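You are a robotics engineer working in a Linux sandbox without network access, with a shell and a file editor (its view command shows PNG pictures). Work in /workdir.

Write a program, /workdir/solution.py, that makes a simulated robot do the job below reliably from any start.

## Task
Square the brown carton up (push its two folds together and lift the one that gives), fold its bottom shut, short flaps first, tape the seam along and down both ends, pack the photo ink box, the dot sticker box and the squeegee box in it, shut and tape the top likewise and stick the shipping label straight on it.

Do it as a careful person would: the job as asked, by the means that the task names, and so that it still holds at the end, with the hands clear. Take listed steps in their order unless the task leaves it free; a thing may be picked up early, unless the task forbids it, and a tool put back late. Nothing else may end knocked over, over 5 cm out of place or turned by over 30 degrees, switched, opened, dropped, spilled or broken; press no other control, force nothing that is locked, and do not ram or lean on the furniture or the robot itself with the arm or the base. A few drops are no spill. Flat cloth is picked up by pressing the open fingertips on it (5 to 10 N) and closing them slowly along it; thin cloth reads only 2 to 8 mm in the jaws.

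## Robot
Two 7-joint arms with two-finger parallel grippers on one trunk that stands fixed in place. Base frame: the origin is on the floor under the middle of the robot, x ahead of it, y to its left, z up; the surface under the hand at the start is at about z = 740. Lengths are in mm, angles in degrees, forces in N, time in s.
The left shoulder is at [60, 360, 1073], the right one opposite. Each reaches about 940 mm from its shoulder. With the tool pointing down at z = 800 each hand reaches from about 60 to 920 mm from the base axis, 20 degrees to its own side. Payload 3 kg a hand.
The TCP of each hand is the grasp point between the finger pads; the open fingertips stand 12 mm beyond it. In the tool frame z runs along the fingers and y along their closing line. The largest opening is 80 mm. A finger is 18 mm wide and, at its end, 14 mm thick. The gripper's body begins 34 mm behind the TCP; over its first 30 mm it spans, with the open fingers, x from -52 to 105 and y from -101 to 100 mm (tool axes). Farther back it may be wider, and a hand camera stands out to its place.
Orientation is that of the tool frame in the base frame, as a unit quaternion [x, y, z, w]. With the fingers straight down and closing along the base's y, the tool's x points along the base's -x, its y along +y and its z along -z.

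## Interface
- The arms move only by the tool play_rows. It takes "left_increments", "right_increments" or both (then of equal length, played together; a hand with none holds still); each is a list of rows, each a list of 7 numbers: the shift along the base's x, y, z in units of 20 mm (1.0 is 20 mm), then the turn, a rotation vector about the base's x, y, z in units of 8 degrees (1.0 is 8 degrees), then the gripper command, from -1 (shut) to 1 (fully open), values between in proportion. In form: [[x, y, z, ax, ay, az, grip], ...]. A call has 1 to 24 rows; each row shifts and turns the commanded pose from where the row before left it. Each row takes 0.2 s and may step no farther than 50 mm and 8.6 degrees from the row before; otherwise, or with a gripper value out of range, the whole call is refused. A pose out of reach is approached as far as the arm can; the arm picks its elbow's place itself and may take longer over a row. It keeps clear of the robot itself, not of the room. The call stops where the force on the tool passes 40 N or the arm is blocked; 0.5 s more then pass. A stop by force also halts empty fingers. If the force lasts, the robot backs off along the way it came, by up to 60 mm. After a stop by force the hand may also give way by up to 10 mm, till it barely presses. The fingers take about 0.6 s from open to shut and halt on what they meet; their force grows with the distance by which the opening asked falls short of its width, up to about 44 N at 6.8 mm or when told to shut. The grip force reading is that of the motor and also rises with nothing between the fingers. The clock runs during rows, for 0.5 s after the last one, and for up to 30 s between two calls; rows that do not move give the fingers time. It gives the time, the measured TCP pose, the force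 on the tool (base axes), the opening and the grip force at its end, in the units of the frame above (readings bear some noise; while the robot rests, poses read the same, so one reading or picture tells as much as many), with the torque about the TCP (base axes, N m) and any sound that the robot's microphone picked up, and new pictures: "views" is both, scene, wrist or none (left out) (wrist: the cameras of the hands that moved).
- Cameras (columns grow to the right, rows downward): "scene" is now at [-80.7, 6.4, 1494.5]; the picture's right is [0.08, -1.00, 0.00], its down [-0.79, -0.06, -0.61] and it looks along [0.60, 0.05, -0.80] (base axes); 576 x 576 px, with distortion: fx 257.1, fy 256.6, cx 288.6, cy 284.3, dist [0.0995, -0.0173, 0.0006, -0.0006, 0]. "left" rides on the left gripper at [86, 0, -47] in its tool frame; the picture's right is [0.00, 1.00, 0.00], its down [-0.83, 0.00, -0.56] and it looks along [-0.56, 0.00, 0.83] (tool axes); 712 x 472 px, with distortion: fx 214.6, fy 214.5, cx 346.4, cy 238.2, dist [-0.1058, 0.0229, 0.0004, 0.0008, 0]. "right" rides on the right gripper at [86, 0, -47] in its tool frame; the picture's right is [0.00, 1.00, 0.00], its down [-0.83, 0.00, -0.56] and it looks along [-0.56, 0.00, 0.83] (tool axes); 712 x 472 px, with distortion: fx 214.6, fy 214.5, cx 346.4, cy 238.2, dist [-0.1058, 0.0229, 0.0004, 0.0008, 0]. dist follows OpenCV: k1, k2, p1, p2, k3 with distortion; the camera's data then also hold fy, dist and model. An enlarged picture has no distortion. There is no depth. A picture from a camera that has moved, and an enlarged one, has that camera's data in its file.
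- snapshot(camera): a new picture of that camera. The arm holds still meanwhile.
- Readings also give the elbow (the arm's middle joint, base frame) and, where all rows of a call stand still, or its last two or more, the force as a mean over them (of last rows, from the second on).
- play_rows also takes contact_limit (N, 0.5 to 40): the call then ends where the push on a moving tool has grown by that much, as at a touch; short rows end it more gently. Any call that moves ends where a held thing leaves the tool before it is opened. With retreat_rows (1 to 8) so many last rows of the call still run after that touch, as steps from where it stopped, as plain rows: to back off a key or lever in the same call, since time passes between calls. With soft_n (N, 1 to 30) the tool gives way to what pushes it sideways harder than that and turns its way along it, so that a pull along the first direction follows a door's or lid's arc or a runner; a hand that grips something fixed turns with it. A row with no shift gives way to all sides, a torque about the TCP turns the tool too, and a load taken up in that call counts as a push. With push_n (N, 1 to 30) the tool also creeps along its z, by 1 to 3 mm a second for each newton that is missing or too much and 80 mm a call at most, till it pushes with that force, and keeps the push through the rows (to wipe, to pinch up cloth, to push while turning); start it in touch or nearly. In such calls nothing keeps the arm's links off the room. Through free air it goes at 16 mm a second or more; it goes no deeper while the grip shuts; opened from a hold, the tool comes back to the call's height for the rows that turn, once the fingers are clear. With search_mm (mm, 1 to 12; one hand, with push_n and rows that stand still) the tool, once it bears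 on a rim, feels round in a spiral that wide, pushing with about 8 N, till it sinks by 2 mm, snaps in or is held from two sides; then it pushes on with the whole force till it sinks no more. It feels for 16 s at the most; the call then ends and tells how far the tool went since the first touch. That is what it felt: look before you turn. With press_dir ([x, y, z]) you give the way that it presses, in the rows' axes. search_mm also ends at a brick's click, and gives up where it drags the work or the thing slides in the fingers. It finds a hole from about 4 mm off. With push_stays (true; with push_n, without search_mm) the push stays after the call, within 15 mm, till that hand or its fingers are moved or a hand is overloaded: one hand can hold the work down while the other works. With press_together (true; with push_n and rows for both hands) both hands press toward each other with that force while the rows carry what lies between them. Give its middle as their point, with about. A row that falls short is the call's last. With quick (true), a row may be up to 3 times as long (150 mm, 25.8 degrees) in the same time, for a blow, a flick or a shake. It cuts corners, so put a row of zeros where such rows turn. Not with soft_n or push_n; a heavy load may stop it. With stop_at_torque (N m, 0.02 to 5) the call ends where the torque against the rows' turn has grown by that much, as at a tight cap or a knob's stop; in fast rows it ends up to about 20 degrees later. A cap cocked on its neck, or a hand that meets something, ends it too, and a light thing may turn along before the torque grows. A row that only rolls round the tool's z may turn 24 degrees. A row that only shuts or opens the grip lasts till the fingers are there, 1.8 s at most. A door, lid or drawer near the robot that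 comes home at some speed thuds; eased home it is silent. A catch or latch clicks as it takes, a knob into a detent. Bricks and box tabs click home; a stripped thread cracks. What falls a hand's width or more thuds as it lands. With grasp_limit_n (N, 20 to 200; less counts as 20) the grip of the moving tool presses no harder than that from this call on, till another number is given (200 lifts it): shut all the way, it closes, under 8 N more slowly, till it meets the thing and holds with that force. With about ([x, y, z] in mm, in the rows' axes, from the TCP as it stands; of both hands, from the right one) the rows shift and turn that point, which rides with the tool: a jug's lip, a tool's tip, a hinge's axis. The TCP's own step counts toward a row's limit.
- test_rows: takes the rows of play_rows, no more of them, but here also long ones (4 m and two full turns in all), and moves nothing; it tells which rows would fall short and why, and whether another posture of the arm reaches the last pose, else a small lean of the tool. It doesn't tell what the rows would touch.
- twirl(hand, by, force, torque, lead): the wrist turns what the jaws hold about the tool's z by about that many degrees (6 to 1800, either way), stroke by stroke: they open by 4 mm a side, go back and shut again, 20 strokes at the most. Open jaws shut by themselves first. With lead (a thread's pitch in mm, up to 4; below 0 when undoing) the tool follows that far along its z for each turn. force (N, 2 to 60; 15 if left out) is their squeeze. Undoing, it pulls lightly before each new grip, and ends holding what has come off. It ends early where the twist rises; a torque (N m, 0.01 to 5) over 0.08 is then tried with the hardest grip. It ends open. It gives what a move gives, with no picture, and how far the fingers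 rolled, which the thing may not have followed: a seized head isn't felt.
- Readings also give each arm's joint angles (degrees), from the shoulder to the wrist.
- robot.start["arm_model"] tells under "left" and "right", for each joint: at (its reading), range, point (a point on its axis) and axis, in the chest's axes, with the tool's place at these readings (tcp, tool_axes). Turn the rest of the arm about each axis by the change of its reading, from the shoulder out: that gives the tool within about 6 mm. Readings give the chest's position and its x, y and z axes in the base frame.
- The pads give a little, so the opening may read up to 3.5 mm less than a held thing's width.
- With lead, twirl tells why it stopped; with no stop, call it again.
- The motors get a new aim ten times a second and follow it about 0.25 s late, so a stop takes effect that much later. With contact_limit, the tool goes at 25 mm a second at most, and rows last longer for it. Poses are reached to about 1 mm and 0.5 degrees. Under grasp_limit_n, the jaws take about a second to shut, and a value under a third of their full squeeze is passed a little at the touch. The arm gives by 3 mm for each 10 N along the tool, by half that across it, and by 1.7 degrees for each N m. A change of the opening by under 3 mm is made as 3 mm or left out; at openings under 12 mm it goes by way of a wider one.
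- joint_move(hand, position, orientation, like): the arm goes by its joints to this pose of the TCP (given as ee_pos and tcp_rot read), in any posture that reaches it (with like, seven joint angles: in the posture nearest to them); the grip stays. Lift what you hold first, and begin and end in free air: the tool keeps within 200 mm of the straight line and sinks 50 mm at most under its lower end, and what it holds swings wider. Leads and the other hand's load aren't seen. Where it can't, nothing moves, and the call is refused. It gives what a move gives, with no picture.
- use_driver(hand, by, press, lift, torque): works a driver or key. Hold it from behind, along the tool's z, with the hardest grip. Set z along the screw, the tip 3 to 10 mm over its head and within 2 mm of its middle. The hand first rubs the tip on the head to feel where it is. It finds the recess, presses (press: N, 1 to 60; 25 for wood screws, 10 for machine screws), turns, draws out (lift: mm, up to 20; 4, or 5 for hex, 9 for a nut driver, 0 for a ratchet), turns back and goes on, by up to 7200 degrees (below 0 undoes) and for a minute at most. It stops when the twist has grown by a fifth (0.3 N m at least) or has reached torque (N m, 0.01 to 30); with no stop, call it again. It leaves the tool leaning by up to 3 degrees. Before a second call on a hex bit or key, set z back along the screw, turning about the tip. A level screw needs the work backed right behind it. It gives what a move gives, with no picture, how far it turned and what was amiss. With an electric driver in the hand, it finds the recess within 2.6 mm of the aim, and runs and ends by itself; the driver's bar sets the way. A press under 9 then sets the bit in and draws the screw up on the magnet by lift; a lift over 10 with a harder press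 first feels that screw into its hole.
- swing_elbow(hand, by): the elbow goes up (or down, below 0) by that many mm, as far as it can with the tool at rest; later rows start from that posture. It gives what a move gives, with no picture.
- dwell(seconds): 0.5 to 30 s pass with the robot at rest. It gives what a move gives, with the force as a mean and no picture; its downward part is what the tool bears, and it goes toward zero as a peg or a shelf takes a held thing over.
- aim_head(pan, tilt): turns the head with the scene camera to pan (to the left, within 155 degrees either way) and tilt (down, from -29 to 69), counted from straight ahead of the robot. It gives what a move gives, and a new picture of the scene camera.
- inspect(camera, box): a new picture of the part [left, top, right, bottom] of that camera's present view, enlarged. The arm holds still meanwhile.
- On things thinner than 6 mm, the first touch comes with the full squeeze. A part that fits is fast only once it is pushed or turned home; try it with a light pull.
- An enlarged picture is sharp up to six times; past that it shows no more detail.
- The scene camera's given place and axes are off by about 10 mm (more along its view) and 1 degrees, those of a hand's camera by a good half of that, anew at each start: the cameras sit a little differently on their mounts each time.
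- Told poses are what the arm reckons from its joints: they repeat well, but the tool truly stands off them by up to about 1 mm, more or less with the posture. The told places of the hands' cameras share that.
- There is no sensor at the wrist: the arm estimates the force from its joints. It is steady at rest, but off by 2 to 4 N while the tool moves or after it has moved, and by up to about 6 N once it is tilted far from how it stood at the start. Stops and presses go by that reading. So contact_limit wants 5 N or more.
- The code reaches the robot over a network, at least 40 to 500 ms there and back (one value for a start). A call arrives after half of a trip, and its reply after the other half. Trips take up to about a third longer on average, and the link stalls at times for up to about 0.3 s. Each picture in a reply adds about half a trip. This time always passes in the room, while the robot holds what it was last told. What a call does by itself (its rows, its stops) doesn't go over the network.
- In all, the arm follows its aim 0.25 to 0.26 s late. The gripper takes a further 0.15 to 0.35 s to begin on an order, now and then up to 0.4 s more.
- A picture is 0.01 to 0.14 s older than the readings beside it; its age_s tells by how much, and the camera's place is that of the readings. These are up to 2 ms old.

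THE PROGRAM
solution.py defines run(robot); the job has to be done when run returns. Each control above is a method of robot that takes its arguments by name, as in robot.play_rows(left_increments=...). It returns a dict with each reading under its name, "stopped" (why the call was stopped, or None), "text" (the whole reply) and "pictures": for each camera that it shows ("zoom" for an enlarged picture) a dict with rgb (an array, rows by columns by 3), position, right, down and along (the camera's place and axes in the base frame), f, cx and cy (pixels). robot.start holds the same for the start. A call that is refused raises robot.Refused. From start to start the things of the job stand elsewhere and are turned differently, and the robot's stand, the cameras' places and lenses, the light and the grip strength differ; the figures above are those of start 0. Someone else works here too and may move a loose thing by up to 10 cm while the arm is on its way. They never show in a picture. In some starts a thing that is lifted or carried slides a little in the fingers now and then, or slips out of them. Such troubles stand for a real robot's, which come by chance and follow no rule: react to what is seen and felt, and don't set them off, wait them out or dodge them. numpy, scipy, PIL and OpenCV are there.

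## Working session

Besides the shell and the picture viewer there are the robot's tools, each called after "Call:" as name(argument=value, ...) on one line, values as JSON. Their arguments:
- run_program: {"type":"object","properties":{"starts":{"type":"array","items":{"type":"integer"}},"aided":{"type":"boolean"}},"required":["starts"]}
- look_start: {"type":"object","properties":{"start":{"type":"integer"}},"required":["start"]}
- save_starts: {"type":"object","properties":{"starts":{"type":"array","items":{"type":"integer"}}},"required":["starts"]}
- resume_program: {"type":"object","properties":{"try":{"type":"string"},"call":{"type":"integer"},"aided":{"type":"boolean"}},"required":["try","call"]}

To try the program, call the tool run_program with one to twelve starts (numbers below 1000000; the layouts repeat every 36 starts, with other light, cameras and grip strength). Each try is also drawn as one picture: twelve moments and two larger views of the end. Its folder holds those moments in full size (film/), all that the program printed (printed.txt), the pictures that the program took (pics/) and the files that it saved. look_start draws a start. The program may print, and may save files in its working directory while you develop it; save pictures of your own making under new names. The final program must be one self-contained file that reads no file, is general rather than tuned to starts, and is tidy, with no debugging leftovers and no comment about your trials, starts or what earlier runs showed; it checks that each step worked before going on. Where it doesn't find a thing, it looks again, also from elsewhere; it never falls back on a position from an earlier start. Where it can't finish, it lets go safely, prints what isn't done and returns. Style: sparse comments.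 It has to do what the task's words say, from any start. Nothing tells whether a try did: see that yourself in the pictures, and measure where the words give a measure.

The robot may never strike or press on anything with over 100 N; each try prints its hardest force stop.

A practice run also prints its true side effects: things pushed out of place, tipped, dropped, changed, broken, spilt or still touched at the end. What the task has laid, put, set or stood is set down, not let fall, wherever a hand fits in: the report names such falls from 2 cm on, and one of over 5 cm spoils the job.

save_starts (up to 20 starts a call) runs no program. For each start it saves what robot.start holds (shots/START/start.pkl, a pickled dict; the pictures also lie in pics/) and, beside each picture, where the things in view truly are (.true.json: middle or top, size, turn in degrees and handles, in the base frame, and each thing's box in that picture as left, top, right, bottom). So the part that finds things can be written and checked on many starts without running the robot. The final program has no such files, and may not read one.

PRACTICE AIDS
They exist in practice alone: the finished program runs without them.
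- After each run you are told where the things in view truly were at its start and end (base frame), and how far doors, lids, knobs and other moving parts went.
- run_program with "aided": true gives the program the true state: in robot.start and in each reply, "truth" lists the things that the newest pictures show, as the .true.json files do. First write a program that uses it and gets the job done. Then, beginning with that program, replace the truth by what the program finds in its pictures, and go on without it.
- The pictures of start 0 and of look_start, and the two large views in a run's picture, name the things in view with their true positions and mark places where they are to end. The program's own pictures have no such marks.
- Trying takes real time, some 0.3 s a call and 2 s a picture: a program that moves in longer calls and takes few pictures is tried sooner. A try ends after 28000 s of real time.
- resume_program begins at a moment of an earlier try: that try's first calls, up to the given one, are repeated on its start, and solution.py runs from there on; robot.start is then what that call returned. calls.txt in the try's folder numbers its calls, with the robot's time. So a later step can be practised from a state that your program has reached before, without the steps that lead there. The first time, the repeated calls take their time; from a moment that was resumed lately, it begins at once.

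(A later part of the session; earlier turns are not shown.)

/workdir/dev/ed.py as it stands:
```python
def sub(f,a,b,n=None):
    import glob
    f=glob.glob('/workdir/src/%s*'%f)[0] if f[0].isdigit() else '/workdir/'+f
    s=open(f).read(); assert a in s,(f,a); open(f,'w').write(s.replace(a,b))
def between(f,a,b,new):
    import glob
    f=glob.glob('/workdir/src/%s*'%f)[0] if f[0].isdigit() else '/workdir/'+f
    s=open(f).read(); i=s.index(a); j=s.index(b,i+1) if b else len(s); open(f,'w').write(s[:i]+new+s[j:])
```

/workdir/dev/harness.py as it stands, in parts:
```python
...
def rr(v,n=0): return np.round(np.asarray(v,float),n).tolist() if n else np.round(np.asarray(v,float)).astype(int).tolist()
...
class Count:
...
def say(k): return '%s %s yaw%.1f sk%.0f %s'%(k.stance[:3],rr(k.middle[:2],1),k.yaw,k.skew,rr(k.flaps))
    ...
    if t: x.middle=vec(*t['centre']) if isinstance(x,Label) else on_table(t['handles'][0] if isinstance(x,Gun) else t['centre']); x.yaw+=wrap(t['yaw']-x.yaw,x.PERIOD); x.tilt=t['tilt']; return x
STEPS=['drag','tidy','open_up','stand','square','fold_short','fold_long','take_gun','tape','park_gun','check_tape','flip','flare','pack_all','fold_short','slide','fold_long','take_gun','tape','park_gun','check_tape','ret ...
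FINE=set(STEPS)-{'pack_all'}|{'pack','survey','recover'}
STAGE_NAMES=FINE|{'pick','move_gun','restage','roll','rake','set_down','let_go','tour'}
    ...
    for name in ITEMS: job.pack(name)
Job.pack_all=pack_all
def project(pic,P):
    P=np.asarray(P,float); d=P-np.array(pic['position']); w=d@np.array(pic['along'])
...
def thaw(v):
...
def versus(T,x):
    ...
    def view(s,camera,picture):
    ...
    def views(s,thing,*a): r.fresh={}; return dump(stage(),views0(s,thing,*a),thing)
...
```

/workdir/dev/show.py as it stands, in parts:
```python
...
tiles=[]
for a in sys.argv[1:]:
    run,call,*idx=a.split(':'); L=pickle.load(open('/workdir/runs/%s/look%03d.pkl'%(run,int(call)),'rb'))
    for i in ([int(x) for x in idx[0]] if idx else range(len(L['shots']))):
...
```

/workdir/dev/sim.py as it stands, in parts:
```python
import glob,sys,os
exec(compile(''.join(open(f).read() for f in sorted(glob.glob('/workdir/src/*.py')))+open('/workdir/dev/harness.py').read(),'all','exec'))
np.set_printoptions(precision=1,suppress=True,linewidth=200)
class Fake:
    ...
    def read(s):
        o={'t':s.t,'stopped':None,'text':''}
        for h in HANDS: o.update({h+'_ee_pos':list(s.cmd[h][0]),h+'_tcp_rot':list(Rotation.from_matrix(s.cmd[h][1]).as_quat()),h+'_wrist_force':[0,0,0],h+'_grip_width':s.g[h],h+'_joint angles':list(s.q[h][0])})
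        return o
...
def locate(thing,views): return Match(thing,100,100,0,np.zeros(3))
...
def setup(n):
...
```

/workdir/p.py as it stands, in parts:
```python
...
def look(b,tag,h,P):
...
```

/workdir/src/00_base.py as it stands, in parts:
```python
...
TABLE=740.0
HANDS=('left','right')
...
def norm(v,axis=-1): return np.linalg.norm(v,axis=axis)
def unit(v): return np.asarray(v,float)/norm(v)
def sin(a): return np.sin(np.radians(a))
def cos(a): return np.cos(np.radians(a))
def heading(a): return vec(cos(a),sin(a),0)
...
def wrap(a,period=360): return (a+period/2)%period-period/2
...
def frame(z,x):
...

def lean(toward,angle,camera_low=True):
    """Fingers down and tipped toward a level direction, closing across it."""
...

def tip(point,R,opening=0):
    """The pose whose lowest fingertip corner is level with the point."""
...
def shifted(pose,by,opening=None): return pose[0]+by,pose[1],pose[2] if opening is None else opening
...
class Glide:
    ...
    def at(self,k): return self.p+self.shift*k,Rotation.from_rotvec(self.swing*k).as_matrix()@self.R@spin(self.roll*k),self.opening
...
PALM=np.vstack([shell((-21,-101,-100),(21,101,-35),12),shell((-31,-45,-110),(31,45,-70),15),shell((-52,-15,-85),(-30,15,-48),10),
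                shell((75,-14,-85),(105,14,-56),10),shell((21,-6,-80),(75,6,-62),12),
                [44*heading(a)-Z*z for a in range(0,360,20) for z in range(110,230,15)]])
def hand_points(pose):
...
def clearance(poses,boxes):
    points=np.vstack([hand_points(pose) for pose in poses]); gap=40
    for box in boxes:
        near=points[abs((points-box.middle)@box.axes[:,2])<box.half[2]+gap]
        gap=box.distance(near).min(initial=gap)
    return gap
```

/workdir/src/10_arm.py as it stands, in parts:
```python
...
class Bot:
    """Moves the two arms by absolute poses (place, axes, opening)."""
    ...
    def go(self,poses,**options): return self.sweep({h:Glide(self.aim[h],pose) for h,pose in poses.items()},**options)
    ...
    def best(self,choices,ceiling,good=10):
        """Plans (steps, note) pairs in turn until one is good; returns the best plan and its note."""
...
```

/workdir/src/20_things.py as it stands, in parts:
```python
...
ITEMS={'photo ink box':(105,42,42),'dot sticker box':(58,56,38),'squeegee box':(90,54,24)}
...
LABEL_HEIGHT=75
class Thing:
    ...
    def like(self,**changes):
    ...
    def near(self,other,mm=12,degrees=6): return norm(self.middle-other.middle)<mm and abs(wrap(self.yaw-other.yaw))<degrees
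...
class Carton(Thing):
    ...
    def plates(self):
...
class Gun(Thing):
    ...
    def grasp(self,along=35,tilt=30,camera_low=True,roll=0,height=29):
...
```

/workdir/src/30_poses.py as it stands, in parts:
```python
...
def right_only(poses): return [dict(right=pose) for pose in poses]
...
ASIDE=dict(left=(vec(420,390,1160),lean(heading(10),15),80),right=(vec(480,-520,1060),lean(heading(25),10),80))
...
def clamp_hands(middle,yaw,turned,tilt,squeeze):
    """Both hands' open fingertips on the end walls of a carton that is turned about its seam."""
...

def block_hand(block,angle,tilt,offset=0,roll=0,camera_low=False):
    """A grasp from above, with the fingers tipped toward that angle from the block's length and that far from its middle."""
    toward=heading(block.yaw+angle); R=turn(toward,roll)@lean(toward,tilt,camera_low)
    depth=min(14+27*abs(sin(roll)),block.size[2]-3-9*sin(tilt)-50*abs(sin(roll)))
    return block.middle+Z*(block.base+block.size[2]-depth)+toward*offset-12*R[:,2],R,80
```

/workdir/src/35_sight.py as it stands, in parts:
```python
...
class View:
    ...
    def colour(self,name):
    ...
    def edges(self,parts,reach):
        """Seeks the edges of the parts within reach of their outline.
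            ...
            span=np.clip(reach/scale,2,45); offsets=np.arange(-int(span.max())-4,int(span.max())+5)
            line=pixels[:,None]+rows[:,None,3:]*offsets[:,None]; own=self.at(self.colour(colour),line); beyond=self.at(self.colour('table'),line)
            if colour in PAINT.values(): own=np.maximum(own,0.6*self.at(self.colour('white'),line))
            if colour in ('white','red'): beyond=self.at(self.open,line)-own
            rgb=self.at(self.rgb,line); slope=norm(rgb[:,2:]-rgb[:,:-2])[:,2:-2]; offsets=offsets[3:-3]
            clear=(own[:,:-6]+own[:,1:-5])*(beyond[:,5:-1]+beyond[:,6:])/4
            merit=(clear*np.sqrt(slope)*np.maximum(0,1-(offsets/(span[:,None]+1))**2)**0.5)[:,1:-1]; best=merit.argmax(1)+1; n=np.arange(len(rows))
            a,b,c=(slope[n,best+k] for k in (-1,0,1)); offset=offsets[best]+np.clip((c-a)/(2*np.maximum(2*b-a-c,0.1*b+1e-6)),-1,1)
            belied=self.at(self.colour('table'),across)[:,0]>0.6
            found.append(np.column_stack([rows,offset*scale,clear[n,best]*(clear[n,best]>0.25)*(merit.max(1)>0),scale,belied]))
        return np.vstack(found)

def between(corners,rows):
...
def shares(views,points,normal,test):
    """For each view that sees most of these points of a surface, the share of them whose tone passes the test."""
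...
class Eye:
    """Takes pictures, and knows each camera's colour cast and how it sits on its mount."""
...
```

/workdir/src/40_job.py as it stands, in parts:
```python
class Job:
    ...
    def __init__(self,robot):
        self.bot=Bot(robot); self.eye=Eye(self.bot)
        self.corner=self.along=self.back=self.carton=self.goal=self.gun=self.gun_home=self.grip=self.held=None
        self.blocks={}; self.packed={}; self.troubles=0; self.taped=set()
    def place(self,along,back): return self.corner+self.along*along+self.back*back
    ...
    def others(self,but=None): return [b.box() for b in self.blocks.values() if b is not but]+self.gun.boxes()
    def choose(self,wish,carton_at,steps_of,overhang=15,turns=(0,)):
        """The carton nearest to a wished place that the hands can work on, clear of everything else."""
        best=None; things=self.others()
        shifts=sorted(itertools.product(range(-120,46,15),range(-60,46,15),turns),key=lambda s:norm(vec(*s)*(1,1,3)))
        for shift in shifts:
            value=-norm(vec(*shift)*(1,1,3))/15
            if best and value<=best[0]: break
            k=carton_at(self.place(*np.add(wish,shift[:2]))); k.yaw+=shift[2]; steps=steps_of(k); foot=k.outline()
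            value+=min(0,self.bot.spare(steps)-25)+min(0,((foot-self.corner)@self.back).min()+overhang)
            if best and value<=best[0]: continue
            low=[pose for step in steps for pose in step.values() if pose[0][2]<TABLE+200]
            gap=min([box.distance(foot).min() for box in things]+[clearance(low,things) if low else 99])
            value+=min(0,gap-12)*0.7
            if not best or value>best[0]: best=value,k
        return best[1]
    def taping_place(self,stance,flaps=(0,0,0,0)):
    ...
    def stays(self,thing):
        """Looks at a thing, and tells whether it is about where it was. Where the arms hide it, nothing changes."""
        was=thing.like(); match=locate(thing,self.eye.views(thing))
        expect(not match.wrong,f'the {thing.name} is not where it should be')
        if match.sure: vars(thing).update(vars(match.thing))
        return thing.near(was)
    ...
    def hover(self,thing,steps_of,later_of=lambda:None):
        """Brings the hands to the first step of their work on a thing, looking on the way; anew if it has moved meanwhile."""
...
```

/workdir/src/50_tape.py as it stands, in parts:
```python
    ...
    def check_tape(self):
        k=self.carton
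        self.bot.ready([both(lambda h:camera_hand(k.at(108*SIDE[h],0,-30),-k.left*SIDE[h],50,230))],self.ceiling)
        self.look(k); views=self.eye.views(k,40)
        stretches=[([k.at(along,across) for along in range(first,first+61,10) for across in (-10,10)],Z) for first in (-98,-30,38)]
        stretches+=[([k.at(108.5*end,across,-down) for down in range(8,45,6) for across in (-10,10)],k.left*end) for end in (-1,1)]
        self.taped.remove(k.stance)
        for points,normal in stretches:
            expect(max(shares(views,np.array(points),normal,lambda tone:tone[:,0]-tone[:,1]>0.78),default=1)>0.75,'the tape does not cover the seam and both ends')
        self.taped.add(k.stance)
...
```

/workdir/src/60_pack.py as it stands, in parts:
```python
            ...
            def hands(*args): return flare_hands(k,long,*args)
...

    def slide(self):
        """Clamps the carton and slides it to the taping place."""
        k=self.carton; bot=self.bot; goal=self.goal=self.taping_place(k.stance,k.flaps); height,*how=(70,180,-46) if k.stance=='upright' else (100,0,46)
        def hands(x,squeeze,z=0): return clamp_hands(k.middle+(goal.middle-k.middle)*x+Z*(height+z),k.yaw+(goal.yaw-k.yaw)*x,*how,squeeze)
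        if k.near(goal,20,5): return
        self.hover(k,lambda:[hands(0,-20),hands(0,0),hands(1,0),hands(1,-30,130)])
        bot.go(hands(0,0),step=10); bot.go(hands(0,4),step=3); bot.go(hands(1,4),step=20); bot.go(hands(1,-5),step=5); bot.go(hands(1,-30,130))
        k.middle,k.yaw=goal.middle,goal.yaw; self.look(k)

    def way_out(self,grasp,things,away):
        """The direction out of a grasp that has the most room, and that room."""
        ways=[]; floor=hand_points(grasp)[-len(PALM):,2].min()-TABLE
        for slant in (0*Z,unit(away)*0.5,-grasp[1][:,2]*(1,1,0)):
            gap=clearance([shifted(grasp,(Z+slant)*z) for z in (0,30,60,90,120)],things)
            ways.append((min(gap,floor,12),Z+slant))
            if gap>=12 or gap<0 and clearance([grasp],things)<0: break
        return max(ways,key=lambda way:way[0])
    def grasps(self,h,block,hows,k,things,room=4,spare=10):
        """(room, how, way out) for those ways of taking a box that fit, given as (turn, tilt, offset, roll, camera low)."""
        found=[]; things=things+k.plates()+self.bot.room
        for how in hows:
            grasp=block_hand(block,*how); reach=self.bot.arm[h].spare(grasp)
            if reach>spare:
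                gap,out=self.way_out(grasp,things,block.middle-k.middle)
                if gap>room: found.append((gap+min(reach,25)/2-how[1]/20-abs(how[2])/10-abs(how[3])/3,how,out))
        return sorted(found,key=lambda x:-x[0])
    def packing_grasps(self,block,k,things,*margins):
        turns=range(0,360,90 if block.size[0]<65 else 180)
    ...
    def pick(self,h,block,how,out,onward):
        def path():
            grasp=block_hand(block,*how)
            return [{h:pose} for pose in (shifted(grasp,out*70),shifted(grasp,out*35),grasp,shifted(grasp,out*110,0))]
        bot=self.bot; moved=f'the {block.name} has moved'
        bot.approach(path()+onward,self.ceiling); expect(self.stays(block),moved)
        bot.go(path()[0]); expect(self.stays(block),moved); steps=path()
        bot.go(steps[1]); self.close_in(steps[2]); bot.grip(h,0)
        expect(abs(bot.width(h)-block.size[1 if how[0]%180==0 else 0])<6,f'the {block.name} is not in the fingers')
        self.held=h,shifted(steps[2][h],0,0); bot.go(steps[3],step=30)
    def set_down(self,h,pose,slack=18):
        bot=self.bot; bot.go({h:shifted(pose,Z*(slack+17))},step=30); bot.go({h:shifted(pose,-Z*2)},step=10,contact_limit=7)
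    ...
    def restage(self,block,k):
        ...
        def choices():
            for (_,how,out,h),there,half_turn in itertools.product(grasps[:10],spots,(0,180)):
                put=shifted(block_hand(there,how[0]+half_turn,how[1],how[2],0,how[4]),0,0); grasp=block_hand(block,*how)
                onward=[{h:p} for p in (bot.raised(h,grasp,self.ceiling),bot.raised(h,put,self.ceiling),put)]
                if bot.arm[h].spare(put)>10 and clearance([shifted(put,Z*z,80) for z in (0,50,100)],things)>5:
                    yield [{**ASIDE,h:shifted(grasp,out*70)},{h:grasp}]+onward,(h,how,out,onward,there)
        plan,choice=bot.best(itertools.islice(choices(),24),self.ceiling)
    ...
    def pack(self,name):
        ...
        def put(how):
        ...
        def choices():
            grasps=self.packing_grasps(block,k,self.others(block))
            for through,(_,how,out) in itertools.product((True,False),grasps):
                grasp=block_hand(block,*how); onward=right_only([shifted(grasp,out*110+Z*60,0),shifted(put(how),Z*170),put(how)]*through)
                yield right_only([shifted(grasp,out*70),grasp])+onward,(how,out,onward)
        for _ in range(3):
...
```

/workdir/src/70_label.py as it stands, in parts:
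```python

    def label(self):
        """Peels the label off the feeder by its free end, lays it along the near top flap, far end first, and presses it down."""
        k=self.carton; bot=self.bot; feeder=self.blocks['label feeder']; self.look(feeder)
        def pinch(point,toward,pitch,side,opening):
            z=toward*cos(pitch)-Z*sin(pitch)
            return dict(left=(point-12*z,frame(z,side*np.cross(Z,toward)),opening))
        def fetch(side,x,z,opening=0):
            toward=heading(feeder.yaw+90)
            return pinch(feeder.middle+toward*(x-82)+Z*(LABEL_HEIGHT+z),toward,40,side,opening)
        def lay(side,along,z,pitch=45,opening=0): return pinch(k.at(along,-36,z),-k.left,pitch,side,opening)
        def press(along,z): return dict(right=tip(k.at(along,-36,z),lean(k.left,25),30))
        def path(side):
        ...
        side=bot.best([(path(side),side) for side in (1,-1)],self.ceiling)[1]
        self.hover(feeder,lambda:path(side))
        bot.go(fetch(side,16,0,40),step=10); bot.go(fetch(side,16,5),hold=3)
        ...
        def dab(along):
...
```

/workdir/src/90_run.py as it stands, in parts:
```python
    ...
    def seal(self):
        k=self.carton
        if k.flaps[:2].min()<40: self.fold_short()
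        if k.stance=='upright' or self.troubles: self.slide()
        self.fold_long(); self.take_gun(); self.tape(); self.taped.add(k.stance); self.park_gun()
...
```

View /workdir/pics/m.png

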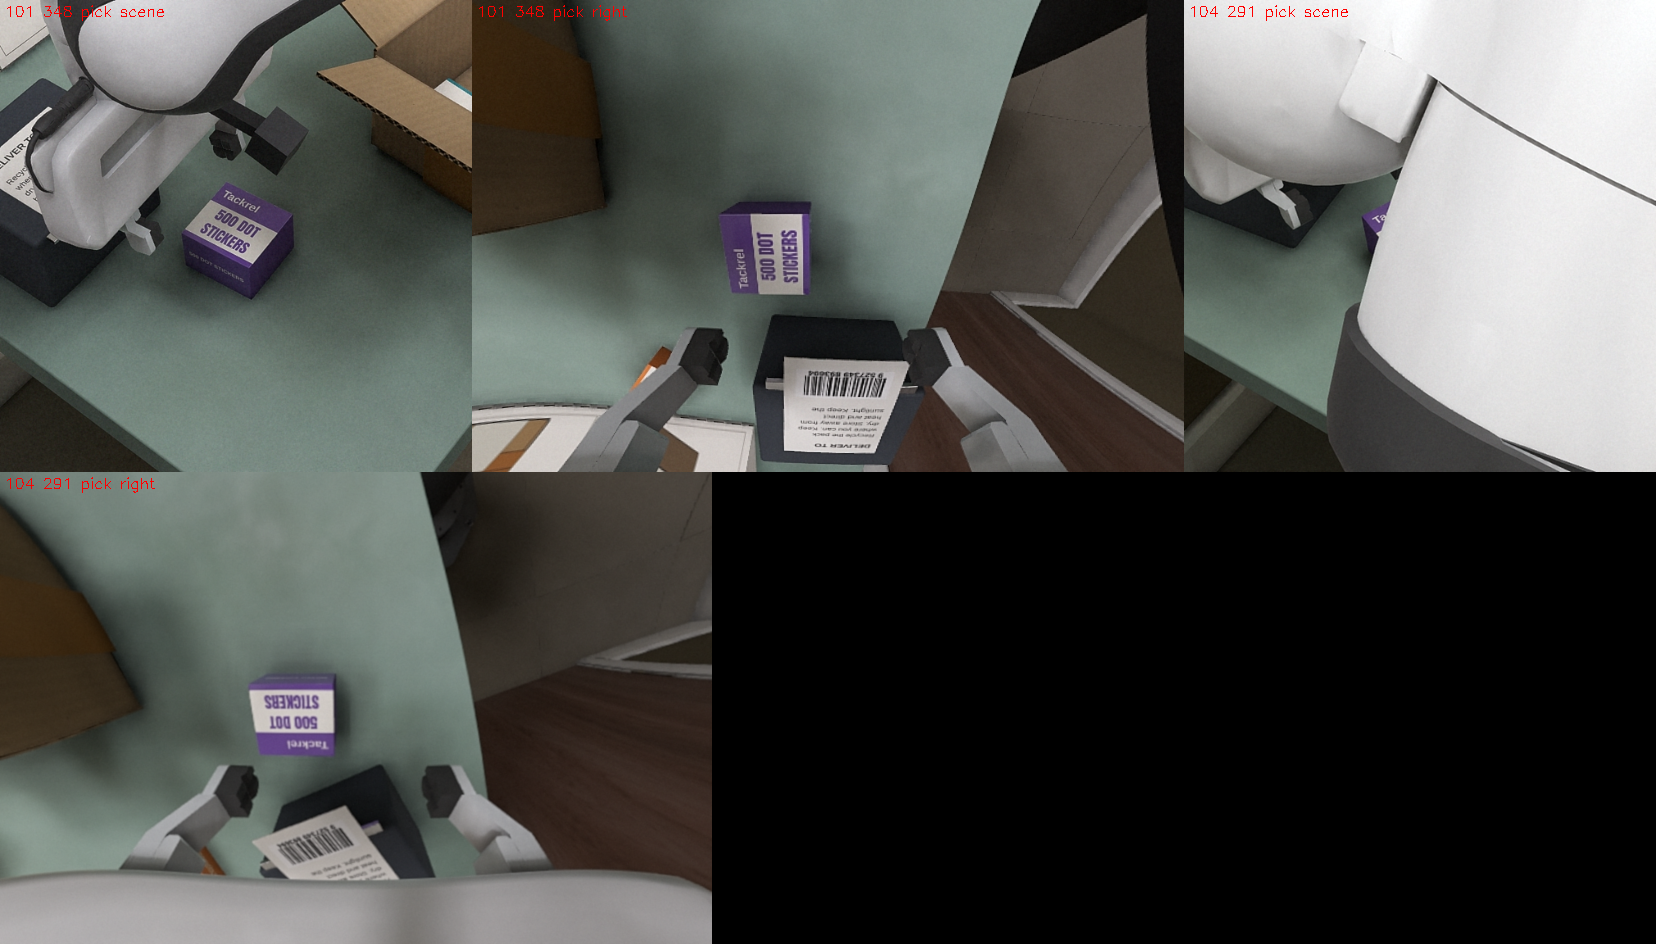

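```bash
cd /workdir; cat runs/069_start110/printed.txt | cut -c1-200; grep -B6 -A1 -m1 'TROUBLE.*not in the fingers' runs/069_start110/dev.txt | sed -E 's/q\[[^]]*\]//' | cut -c1-170; grep -B12 -A2 -m2 'TROUBLE.*label' runs/069_start110/dev.txt | cut -c1-260 | head -16;  grep -B5 -A1 -m1 'TROUBLE.*should be' runs/069_start101/dev.txt | cut -c1-200
```

```text
[274 pack] Trying to pack the dot sticker box: the dot sticker box is not in the fingers
[464 label] Trying to stick the label on: stopped in row 4 (left hand): the force on the tool passed its limit at 40 N (the readings are from after the stop); the commanded pose is now the measured on
[480 label] Trying to stick the label on: stopped in row 4 (left hand): the force on the tool passed its limit at 40 N (the readings are from after the stop); the commanded pose is now the measured on
[496 label] Trying to stick the label on: stopped in row 4 (left hand): the force on the tool passed its limit at 40 N (the readings are from after the stop); the commanded pose is now the measured on
[512 label] Trying to stick the label on: stopped in row 4 (left hand): the force on the tool passed its limit at 44 N (the readings are from after the stop); the commanded pose is now the measured on
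[528 label] Trying to stick the label on: stopped in row 4 (left hand): the force on the tool passed its limit at 40 N (the readings are from after the stop); the commanded pose is now the measured on
Not done: stick the label on
t 765.9 real 1695
   look 267 dot sticker box [426.3, -89.4] yaw66.0 moved [0, 0] 0 | 117/0 sure err[0.3, 0.9] -0.0 tilt0
268 play t400 pick:1097 r[428, -88, 845] e[0.5, -0.6, -0.8] F[0, 0, -1] M[0.01, 0.09, 0.04] w79.6   
   look 271 dot sticker box [427.2, -90.2] yaw66.5 moved [1, -1] 0 | 95/0 sure err[-0.1, -0.3] 0.5 tilt0
272 play t402 pick:1098 r[429, -88, 810] e[0.6, -0.1, -0.3] F[-1, 1, 1] M[-0.11, -0.11, 0.15] w79.6   
273 play t404 pick:1098 r[429, -88, 775] e[0.8, -0.3, -1.0] F[0, 1, 2] M[0.01, 0.14, 0.1] w79.6   
274 play t406 pick:1098 r[429, -88, 775] e[0.8, -0.2, -0.9] F[0, 1, 2] M[0.01, 0.13, 0.1] w0.0   
   TROUBLE 274 pack the dot sticker box is not in the fingers
275 play t408 let_go:1252 r[423, -103, 843] e[0.6, -1.3, -1.2] F[-2, 2, -2] M[0.03, 0.05, -0.21] w0.0   
   shares [1.0, 1.0, 1.0]
   shares [1.0, 1.0, 1.0]
   shares [1.0]
   shares [1.0, 1.0]
== check_tape call 453 real 1490 upr [535.4, -251.8] yaw-71.3 sk93 [90, 90, 90, 89]
   look 456 tape gun [838.6, -553.6] yaw49.6 moved [5, 4] 0 | 144/0 sure no truth
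== return_gun call 456 real 1496 upr [535.4, -251.8] yaw-71.3 sk93 [90, 90, 90, 89]
   look 459 label feeder [565.9, 12.7] yaw334.8 moved [0, 0] 0 | 185/1 sure err[0.5, 1.0] 0.8 tilt0
   plan 17 None l:g17 r:g22
460 play t674 label:1200 l[519, -88, 952] e[0.3, -0.1, 0.2] F[-2, 1, 1] M[-0.54, 0.04, 0.1] w39.6 q[50, 40, 8, 82, -45, 92, 46] r[541, -381, 980] e[-0.4, 0.8, 0.4] F[-1, -3, -1] M[0.35, 0.07, -0.16] w29.6 q[-60, 3, 51, 130, 22, 62, -130]  
   look 463 label feeder [565.6, 13.1] yaw334.6 moved [0, 0] 0 | 234/1 sure err[0.1, 1.3] 0.6 tilt0
464 play t676 label:1200 l[519, -88, 894] e[0.8, -0.8, 70.8] F[-1, 3, 3] M[-0.74, 0.13, 0.18] w39.6 q[50, 44, 8, 83, -46, 88, 49] r[541, -381, 980] e[-0.4, 0.8, 0.4] F[0, -2, 0] M[0.03, 0.22, -0.14] w29.6 q[-60, 3, 51, 130, 22, 62, -130]  stopped in row 4 (lef
   TROUBLE 464 label stopped in row 4 (left hand): the force on the tool passed its limit at 40 N (the readings are from after the stop); the commanded pose is now the measured one
465 play t678 let_go:1252 l[499, -129, 942] e[0.1, 0.2, -0.4] F[-1, 2, 2] M[-0.54, 0.21, 0.14] w39.6 q[54, 46, 8, 73, -44, 96, 46]  
   plan 20 None l:g20 r:g22
466 play t680 tour:812 l[499, -129, 951] e[0.3, 0.3, 0.1] F[-1, 2, 1] M[-0.56, 0.01, -0.04] w39.6 q[54, 45, 8, 73, -44, 97, 46] r[541, -381, 980] e[0.0, 0.1, 0.0] F[0, -2, 0] M[0.04, 0.22, -0.14] w29.6 q[-60, 3, 51, 130, 22, 62, -130]  
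157 play t245 fold_long:929 r[498, -288, 1028] e[-0.4, 0.8, 0.4] F[-1, 2, 0] M[-0.13, -0.05, 0.05] w0.0 q[32, -22, -24, 150, -7, 39, -13]  
   look 160 inv [598.5, -177.6] yaw-63.3 sk88 [90, 90, 89, 1] moved [1, 4] 0 | 221/36 sure err[-0.4, 0.2] -0.3 sk0 fl[0, 0, -1, 2] tilt90
161 play t247 fold_long:930 r[503, -282, 990] e[0.1, 0.2, 0.5] F[-1, 2, 1] M[-0.38, -0.11, 0.27] w0.0 q[33, -16, -24, 151, -5, 32, -14]  
162 play t250 fold_long:931 r[586, -238, 935] e[1.6, 2.0, 5.7] F[2, 6, 9] M[-0.61, -0.06, 0.11] w0.0 q[36, 7, -23, 137, 13, 25, -24]  
   look 165 inv [599.9, -177.4] yaw-62.2 sk87 [90, 90, 90, 90] moved [1, 0] 1 | 213/41 WRONG err[0.1, 1.5] -0.2 sk-0 fl[0, 0, 0, 5] tilt90
   TROUBLE 165 fold_long the carton is not where it should be
166 play t255 let_go:1252 l[615, -53, 979] e[-0.5, 0.2, -0.8] F[-1, 0, 0] M[-0.18, -0.09, 0.2] w0.0 q[-30, 67, 77, 100, -28, 46, -65]  
```

```bash
cd /workdir; cat > dev/over.py <<'E'
# over.py run:call ... -> pics/m.png with the fitted outline; LIB=1 for functions
import sys,pickle,glob
exec(compile(''.join(open(f).read() for f in sorted(glob.glob('/workdir/src/*.py')))+open('/workdir/dev/harness.py').read(),'all','exec'))
def load(run,call):
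    L=pickle.load(open('/workdir/runs/%s/look%03d.pkl'%(run,int(call)),'rb')); S=pickle.load(open(sorted(glob.glob('/workdir/runs/%s/step*.pkl'%run))[0],'rb'))
    bot=Bot(type('R',(),dict(start=dict(S['start'],**L['last'])))); eye=Eye.__new__(Eye); eye.bot=bot; eye.mounts=L['mounts']; eye.tones=L['tones']
    return [eye.view(c,p) for c,p in L['shots']],thaw(L['guess']),L
def draw(view,things,text=''):
    im=np.clip(view.rgb[...,::-1]*(0.6+0.4*view.open[...,None]),0,255).astype(np.uint8).copy()
    for thing in things:
        parts=thing.parts(); rows=view.edges(parts,3); px=view.project(between(np.vstack([c for _,c in parts]),rows))[0]
        for p,r in zip(px,rows): cv2.circle(im,p.astype(int).tolist(),2,(0,255,0) if r[6]>0 and abs(r[5])<2.5 else (0,0,255) if r[8] else (0,255,255),-1)
    im=cv2.resize(im,(int(im.shape[1]*472/im.shape[0]),472)); cv2.putText(im,text,(4,16),0,0.5,(0,0,255),1); return im
def sheet(tiles):
    rows=[[]]
    for t in tiles:
        if sum(x.shape[1] for x in rows[-1])+t.shape[1]>1950: rows.append([])
        rows[-1].append(t)
    W=max(sum(x.shape[1] for x in r) for r in rows)
    cv2.imwrite('/workdir/pics/m.png',np.vstack([np.pad(np.hstack(r),((0,0),(0,W-sum(x.shape[1] for x in r)),(0,0))) for r in rows]))
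if 'LIB' not in globals():
    tiles=[]
    for a in sys.argv[1:]:
        run,call=a.split(':'); V,g,L=load(run,call); m=locate(g,V); print(a,L['tag'],m.agree,m.belied,m.sure,rr(m.unsure,1),say(m.thing) if isinstance(g,Carton) else '',versus(L['truth'],m.thing))
        tiles+=[draw(v,[m.thing],a[4:]+' '+L['tag']) for v in V]
    sheet(tiles)
E
export OMP_NUM_THREADS=1 OPENBLAS_NUM_THREADS=1; python3 dev/over.py 069_start101:165; grep -h '   look' runs/069_*/dev.txt | grep -E 'WRONG|UNSURE' | cut -c1-150; grep -h '   look' runs/069_*/dev.txt | sed -E 's/.*\| ([0-9]+)\/([0-9]+).*/\1 \2/' | awk '{r=($2-6)/($1+1); b=int(r*50); if(r<0)b=-1; n[b]++} END{for(i=-1;i<30;i++) if(n[i]) printf "%s:%d ",i/50,n[i]}'
```

```text
069_start101:165 fold_long 213 41.0 False [0.2, 0.1, 0.1, 0.1, 4.0, 4.0, 3.9, 4.0] inv [599.9, -177.4] yaw-62.2 sk87 [90, 90, 90, 90] err[0.1, 1.5] -0.2 sk-0 fl[0, 0, 0, 5] tilt90
   look 165 inv [599.9, -177.4] yaw-62.2 sk87 [90, 90, 90, 90] moved [1, 0] 1 | 213/41 WRONG err[0.1, 1.5] -0.2 sk-0 fl[0, 0, 0, 5] tilt90
-0.02:448 0:8 0.02:3 0.04:2 0.06:3 0.08:2 0.1:5 0.12:4 0.14:1 0.16:1 
```

View /workdir/pics/m.png

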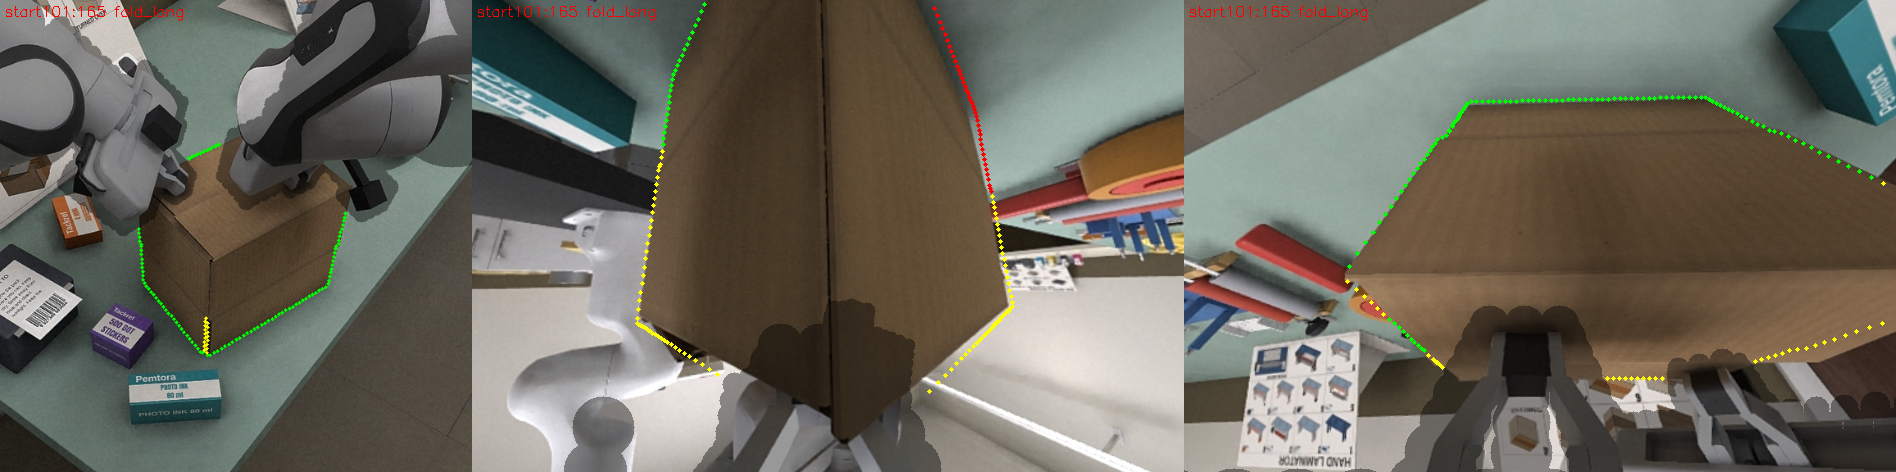

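```bash
cd /workdir; export OMP_NUM_THREADS=1 OPENBLAS_NUM_THREADS=1; python3 - <<'E'
exec(open('/workdir/dev/ed.py').read())
sub('35',"belied=self.at(self.colour('table'),across)[:,0]>0.6","belied=(self.at(self.colour('table'),np.stack([across[:,0],2*across[:,0]-pixels],1))>0.6).all(1)")
E
cat > /tmp/t1.py <<'E'
LIB=1; exec(open('/workdir/dev/sim.py').read())
def one(n):
    job,bot=setup(n); f=job.blocks['label feeder']; job.blocks={'label feeder':f}; k=job.taping_place('upright',[90]*4); d=k.middle-job.corner; e=f.middle-job.corner
    def fetch(side,x,z,opening,pitch=40):
        toward=heading(f.yaw+90); point=f.middle+toward*(x-82)+Z*(LABEL_HEIGHT+z); z=toward*cos(pitch)-Z*sin(pitch)
        return (point-12*z,frame(z,side*np.cross(Z,toward)),opening)
    return 'k %d,%d feeder %d,%d,%d'%(d@job.along,d@job.back,e@job.along,e@job.back,wrap(f.yaw+45)),[round(clearance([fetch(side,-20,0,40),fetch(side,16,0,40),fetch(side,-25,72,0)],k.plates())) for side in (1,-1)]
from multiprocessing import Pool
ns=list(range(36))
for n,o in zip(ns,Pool(2).map(one,ns,1)): print(n,*o,end=' | ' if n%3<2 else '\n')
E
python3 /tmp/t1.py
```

```text
0 k 340,165 feeder 118,391,0 [40, 23] | 1 k 295,165 feeder 118,392,0 [25, 3] | 2 k 294,150 feeder 129,379,19 [-2, -2]
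3 k 340,165 feeder 100,413,15 [40, 19] | 4 k 340,165 feeder 118,392,0 [40, 23] | 5 k 340,165 feeder 104,429,9 [40, 34]
6 k 340,165 feeder 109,399,-15 [40, 40] | 7 k 340,165 feeder 123,379,2 [40, 11] | 8 k 340,165 feeder 120,368,7 [38, 5]
9 k 310,120 feeder 110,337,4 [37, 3] | 10 k 340,165 feeder 120,447,6 [40, 26] | 11 k 294,134 feeder 118,341,-9 [40, 3]
12 k 310,150 feeder 132,370,-8 [40, 5] | 13 k 340,165 feeder 110,405,13 [32, 17] | 14 k 340,165 feeder 90,423,-5 [40, 40]
15 k 340,165 feeder 118,444,0 [40, 39] | 16 k 340,165 feeder 114,339,-20 [40, 40] | 17 k 340,165 feeder 125,379,0 [40, 13]
18 k 340,165 feeder 111,435,5 [40, 28] | 19 k 340,165 feeder 127,341,-1 [40, 5] | 20 k 250,120 feeder 93,367,6 [0, 0]
21 k 310,165 feeder 104,335,-8 [40, 9] | 22 k 340,165 feeder 115,350,-4 [40, 19] | 23 k 310,150 feeder 156,388,-33 [40, 40]
24 k 309,150 feeder 177,417,2 [-1, -1] | 25 k 310,165 feeder 97,399,-12 [40, 40] | 26 k 310,180 feeder 138,396,30 [-2, -2]
27 k 340,165 feeder 110,425,-4 [40, 40] | 28 k 310,165 feeder 133,390,17 [-2, -2] | 29 k 340,165 feeder 103,351,2 [40, 21]
30 k 309,180 feeder 118,392,0 [38, 3] | 31 k 310,165 feeder 114,403,-7 [40, 19] | 32 k 310,165 feeder 158,410,7 [-2, -2]
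33 k 309,180 feeder 118,392,0 [38, 3] | 34 k 310,150 feeder 167,399,3 [-1, -1] | 35 k 340,165 feeder 83,422,0 [40, 40]
```

```bash
cd /workdir; export OMP_NUM_THREADS=1 OPENBLAS_NUM_THREADS=1; python3 - <<'E'
exec(open('/workdir/dev/ed.py').read())
between('60','    def way_out','    def grasps','''    def way_out(self,grasp,things,away):
        """The slant of the way out of a grasp that has the most room, and that room."""
        ways=[]; floor=hand_points(grasp)[-len(PALM):,2].min()-TABLE
        for slant in (0*Z,unit(away)*0.6,-grasp[1][:,2]*(1,1,0)):
            gap=clearance([lifted(grasp,slant,z) for z in (0,22,50,85,120)],things)
            ways.append((min(gap,floor,12),slant))
            if gap>=12 or gap<0 and clearance([grasp],things)<0: break
        return max(ways,key=lambda way:way[0])
''')
sub('30','def block_hand(','''def lifted(grasp,slant,height,opening=None): return shifted(grasp,Z*height+slant*max(height-22,0),opening)

def block_hand(''')
sub('60',"(shifted(grasp,out*70),shifted(grasp,out*35),grasp,shifted(grasp,out*110,0))]","(lifted(grasp,out,70),lifted(grasp,out,26),grasp,lifted(grasp,out,22,0),lifted(grasp,out,110,0))]")
sub('60',"self.held=h,shifted(steps[2][h],0,0); bot.go(steps[3],step=30)","self.held=h,shifted(steps[2][h],0,0)\n        for step in steps[3+(not out.any()):]: bot.go(step,step=30)")
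sub('60',"yield [{**ASIDE,h:shifted(grasp,out*70)}","yield [{**ASIDE,h:lifted(grasp,out,70)}")
sub('60',"shifted(grasp,out*110+Z*60,0),shifted(put(how),Z*170)","shifted(lifted(grasp,out,110,0),Z*60),shifted(put(how),Z*170)")
sub('60',"yield right_only([shifted(grasp,out*70),grasp])","yield right_only([lifted(grasp,out,70),grasp])")
sub('60',"        return sorted(found,key=lambda x:-x[0])\n","        found.sort(key=lambda x:-x[0]); tried=max(self.troubles-1,0)%max(len(found),1)\n        return found[tried:]+found[:tried]\n")
between('60','    def slide(self)','        def hands(x','''    def slide(self,goal):
        """Clamps the carton by its ends and slides it to that place."""
        k=self.carton; bot=self.bot; self.goal=goal; height,*how=(70,180,-46) if k.stance=='upright' else (100,0,46)
''')
sub('90','self.slide()',"self.slide(self.taping_place(k.stance,k.flaps))")
sub('40','''overhang=15,turns=(0,)):
        """The carton nearest to a wished place that the hands can work on, clear of everything else."""''','''overhang=15,turns=(0,),passing=()):
        """The carton nearest to a wished place that the hands can work on, clear of everything else and of passing hands."""''')
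sub('40',"[clearance(low,things) if low else 99])","[clearance(low,things),clearance(passing,k.plates())])")
sub('00',"    points=np.vstack([hand_points(pose) for pose in poses]); gap=40","    points=np.vstack([np.zeros((0,3))]+[hand_points(pose) for pose in poses]); gap=40")
sub('40',"was=thing.like(); match=locate(thing,self.eye.views(thing))","was=thing.like(); self.views=self.eye.views(thing); match=locate(thing,self.views)")
sub('40',"self.blocks={}; self.packed={};","self.views=[]; self.blocks={}; self.packed={};")
sub('50',"self.look(k); views=self.eye.views(k,40)\n","self.look(k)\n")
sub('50',"shares(views,","shares(self.views,")
sub('30','def lifted(','''def label_hand(point,toward,pitch,side,opening):
    """The fingers point toward a level direction and down, one above the other, with the camera on that side."""
    z=toward*cos(pitch)-Z*sin(pitch)
    return point-12*z,frame(z,side*np.cross(Z,toward)),opening

def feeder_hand(feeder,side,x,z,opening=0):
    toward=heading(feeder.yaw+90)
    return label_hand(feeder.middle+toward*(x-82)+Z*(LABEL_HEIGHT+z),toward,40,side,opening)

def lay_hand(k,side,along,z,pitch=45,opening=0): return label_hand(k.at(along,-36,z),-k.left,pitch,side,opening)
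def dab_hand(k,along,z): return tip(k.at(along,-36,z),lean(k.left,25),30)

def lifted(''')
between('70','    def label(self)','        self.hover(feeder','''    def make_room(self,feeder):
        """Slides the carton out of the way of the hand that fetches the label."""
        k=self.carton; passing=[feeder_hand(feeder,1,x,z,40) for x,z in ((-20,0),(-25,72))]; spot=k.middle-self.corner
        if clearance(passing,k.plates())>8: return
        def steps(c): return [clamp_hands(c.middle+Z*70,c.yaw,180,-46,-30),dict(left=lay_hand(c,1,39,12),right=dab_hand(c,-45,0))]
        self.slide(self.choose((spot@self.along+15,spot@self.back),lambda middle:k.like(middle=middle),steps,passing=passing))
    def label(self):
        """Peels the label off the feeder by its free end, lays it along the near top flap, far end first, and presses it down."""
        k=self.carton; bot=self.bot; feeder=self.blocks['label feeder']; self.look(feeder); self.make_room(feeder)
        def fetch(*where): return dict(left=feeder_hand(feeder,*where))
        def lay(*where): return dict(left=lay_hand(k,*where))
        def press(*where): return dict(right=dab_hand(k,*where))
        def path(side):
            carry=[fetch(side,16,0),fetch(side,-40,170),lay(side,60,130),lay(side,39,12),press(-45,0),lay(side,160,120),press(48,0)]
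            return [{**fetch(side,-20,0,40),**press(-120,120)}]+carry
        sides=[side for side in (1,-1) if side>0 or clearance([feeder_hand(feeder,side,-20,0,40)],k.plates())>8]
        side=bot.best([(path(side),side) for side in sides],self.ceiling)[1]
''')
sub('60',"        if k.near(goal,20,5): return\n","")
sub('90',"        if k.stance=='upright' or self.troubles: self.slide(self.taping_place(k.stance,k.flaps))\n","        goal=self.taping_place(k.stance,k.flaps)\n        if not k.near(goal,20,5): self.slide(goal)\n")
sub('dev/harness.py',"Job.pack_all=pack_all","Job.pack_all=pack_all\nJob.slide_top=lambda j:j.slide(j.taping_place('upright',j.carton.flaps))")
sub('dev/harness.py',"'fold_short','slide','fold_long'","'fold_short','slide_top','fold_long'")
sub('dev/harness.py',"FINE=set(STEPS)-{'pack_all'}|{'pack','survey','recover'}","FINE=set(STEPS)-{'pack_all','slide_top'}|{'pack','survey','recover','slide'}")
E
time python3 dev/sim.py 2,20,24,26,28,32,34,6,14,9 99 2>&1 | cut -c1-420
```

```text
2 [205, -165] tape ABORT KeyError('right_grip_force')
20 [311, -129] tidy[(re:pho 19 20 m30 g85 e0 ldot45 j0] tape ABORT KeyError('right_grip_force')
24 [311, -59] tidy[(re:squ 20 16 m16 g88 e0 rlab9 j0] tape ABORT KeyError('right_grip_force')
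26 [240, -129] tape ABORT KeyError('right_grip_force')
28 [276, -94] tidy[(re:squ 20 13 m22 g88 e0 rlab10 j0] tape ABORT KeyError('right_grip_force')
32 [240, -129] tape ABORT KeyError('right_grip_force')
34 [276, -94] tape ABORT KeyError('right_grip_force')
6 [311, 12] tidy ABORT Trouble('the squeegee box is out of reach')
14 [276, -23] tidy ABORT Trouble('the squeegee box is out of reach')
9 [346, -23] tidy ABORT Trouble('the squeegee box is out of reach')
real	0m45.971s
user	1m29.399s
sys	0m1.057s
```

```bash
cd /workdir; export OMP_NUM_THREADS=1 OPENBLAS_NUM_THREADS=1; sed -i "s/h+'_grip_width':s.g\[h\],/h+'_grip_width':s.g[h],h+'_grip_force':25,/" dev/sim.py; python3 dev/sim.py 2,20,24,26,28,32,34,3 99 2>&1 | cut -c1-420; cat > /tmp/t1.py <<'E'
LIB=1; exec(open('/workdir/dev/sim.py').read())
for n in range(36):
    job,bot=setup(n); s=''
    for x in (*[job.blocks[i] for i in ITEMS],job.gun):
        d=[norm((x.middle-bot.arm[h].points[1])[:2]) for h in HANDS]
        if min(d)>790 or x is job.gun and d[1]>800: e=x.middle-job.corner; s+=' %s %s yaw%.0f table %d,%d L%.0f R%.0f;'%(x.name[:3],rr(x.middle[:2]),x.yaw,e@job.along,e@job.back,*d)
    if s: print(n,rr(job.corner[:2]),s)
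E
python3 /tmp/t1.py
```

```text
2 [205, -165]
20 [311, -129] tidy[(re:pho 19 20 m30 g85 e0 ldot45 j0]
24 [311, -59] tidy[(re:squ 20 16 m16 g88 e0 rlab9 j0]
26 [240, -129]
28 [276, -94] tidy[(re:squ 20 13 m22 g88 e0 rlab10 j0] tape[11 m-4 g32 e2 99 j3]
32 [240, -129]
34 [276, -94]
3 [240, 83] tidy[(re:squ 20 20 (re:pho 20 20 m25 g85 e0 ltable18 j0]
1 [205, -165]  tap [827, -564] yaw50 table 721,157 L1201 R794;
2 [205, -165]  tap [827, -564] yaw50 table 721,157 L1201 R794;
3 [240, 83]  squ [850, 36] yaw-173 table 464,398 L854 R884; tap [862, -316] yaw50 table 721,157 L1049 R803;
4 [240, -59]  tap [862, -458] yaw50 table 721,157 L1145 R808;
6 [311, 12]  squ [866, 18] yaw-105 table 388,396 L876 R890; tap [933, -387] yaw50 table 721,157 L1149 R874;
9 [346, -23]  tap [968, -422] yaw50 table 721,157 L1199 R911;
10 [240, 12]  tap [862, -387] yaw50 table 721,157 L1096 R803;
11 [240, -129]  squ [833, -196] yaw113 table 466,371 L952 R790; tap [862, -528] yaw50 table 721,157 L1197 R820;
12 [276, -94]  squ [777, -19] yaw-43 table 301,407 L811 R794; tap [898, -493] yaw50 table 721,157 L1196 R848;
14 [276, -23]  squ [880, -22] yaw-61 table 426,428 L905 R887; tap [898, -422] yaw50 table 721,157 L1146 R840;
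15 [205, -23]  squ [769, -6] yaw4 table 386,411 L798 R792;
18 [240, 12]  squ [806, -17] yaw-115 table 420,379 L836 R821; tap [862, -387] yaw50 table 721,157 L1096 R803;
19 [240, 12]  tap [862, -387] yaw50 table 721,157 L1096 R803;
20 [311, -129]  squ [825, -72] yaw-166 table 322,403 L879 R817; tap [933, -528] yaw50 table 721,157 L1246 R889;
21 [276, -94]  tap [898, -493] yaw50 table 721,157 L1196 R848;
23 [276, -94]  squ [851, -87] yaw-89 table 401,411 L909 R837; tap [898, -493] yaw50 table 721,157 L1196 R848;
24 [311, -59]  squ [808, -34] yaw112 table 333,368 L846 R816; tap [933, -458] yaw50 table 721,157 L1196 R879;
25 [276, -94]  tap [898, -493] yaw50 table 721,157 L1196 R848;
26 [240, -129]  tap [862, -528] yaw50 table 721,157 L1197 R820;
27 [240, -59]  tap [862, -458] yaw50 table 721,157 L1145 R808;
28 [276, -94]  squ [768, -9] yaw27 table 287,408 L798 R790; tap [898, -493] yaw50 table 721,157 L1195 R848;
29 [240, -59]  tap [862, -458] yaw50 table 721,157 L1146 R808;
30 [240, -129]  tap [862, -528] yaw50 table 721,157 L1197 R820;
31 [276, -94]  squ [860, -94] yaw19 table 413,413 L920 R843; tap [898, -493] yaw50 table 721,157 L1196 R848;
32 [240, -129]  squ [811, -106] yaw-145 table 386,420 L884 R793; tap [862, -528] yaw50 table 721,157 L1197 R820;
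33 [240, -129]  tap [862, -528] yaw50 table 721,157 L1197 R820;
34 [276, -94]  squ [816, -87] yaw84 table 377,386 L878 R804; tap [898, -493] yaw50 table 721,157 L1196 R848;
```

```bash
cd /workdir; export OMP_NUM_THREADS=1; ls runs/069_start107/look4[2-3]*; python3 - <<'E'
import pickle,glob
for f in sorted(glob.glob('/workdir/runs/069_start107/look4[2-3]*.pkl'))[:3]: print(f[-7:],pickle.load(open(f,'rb'))['truth'].get('red tape gun'))
E
python3 dev/show.py 069_start107:$(ls runs/069_start107/look42*.pkl | head -1 | sed 's/.*look//; s/.pkl//'):013
```

```text
runs/069_start107/look424.pkl
runs/069_start107/look430.pkl
runs/069_start107/look437.pkl
424.pkl None
430.pkl None
437.pkl None
```

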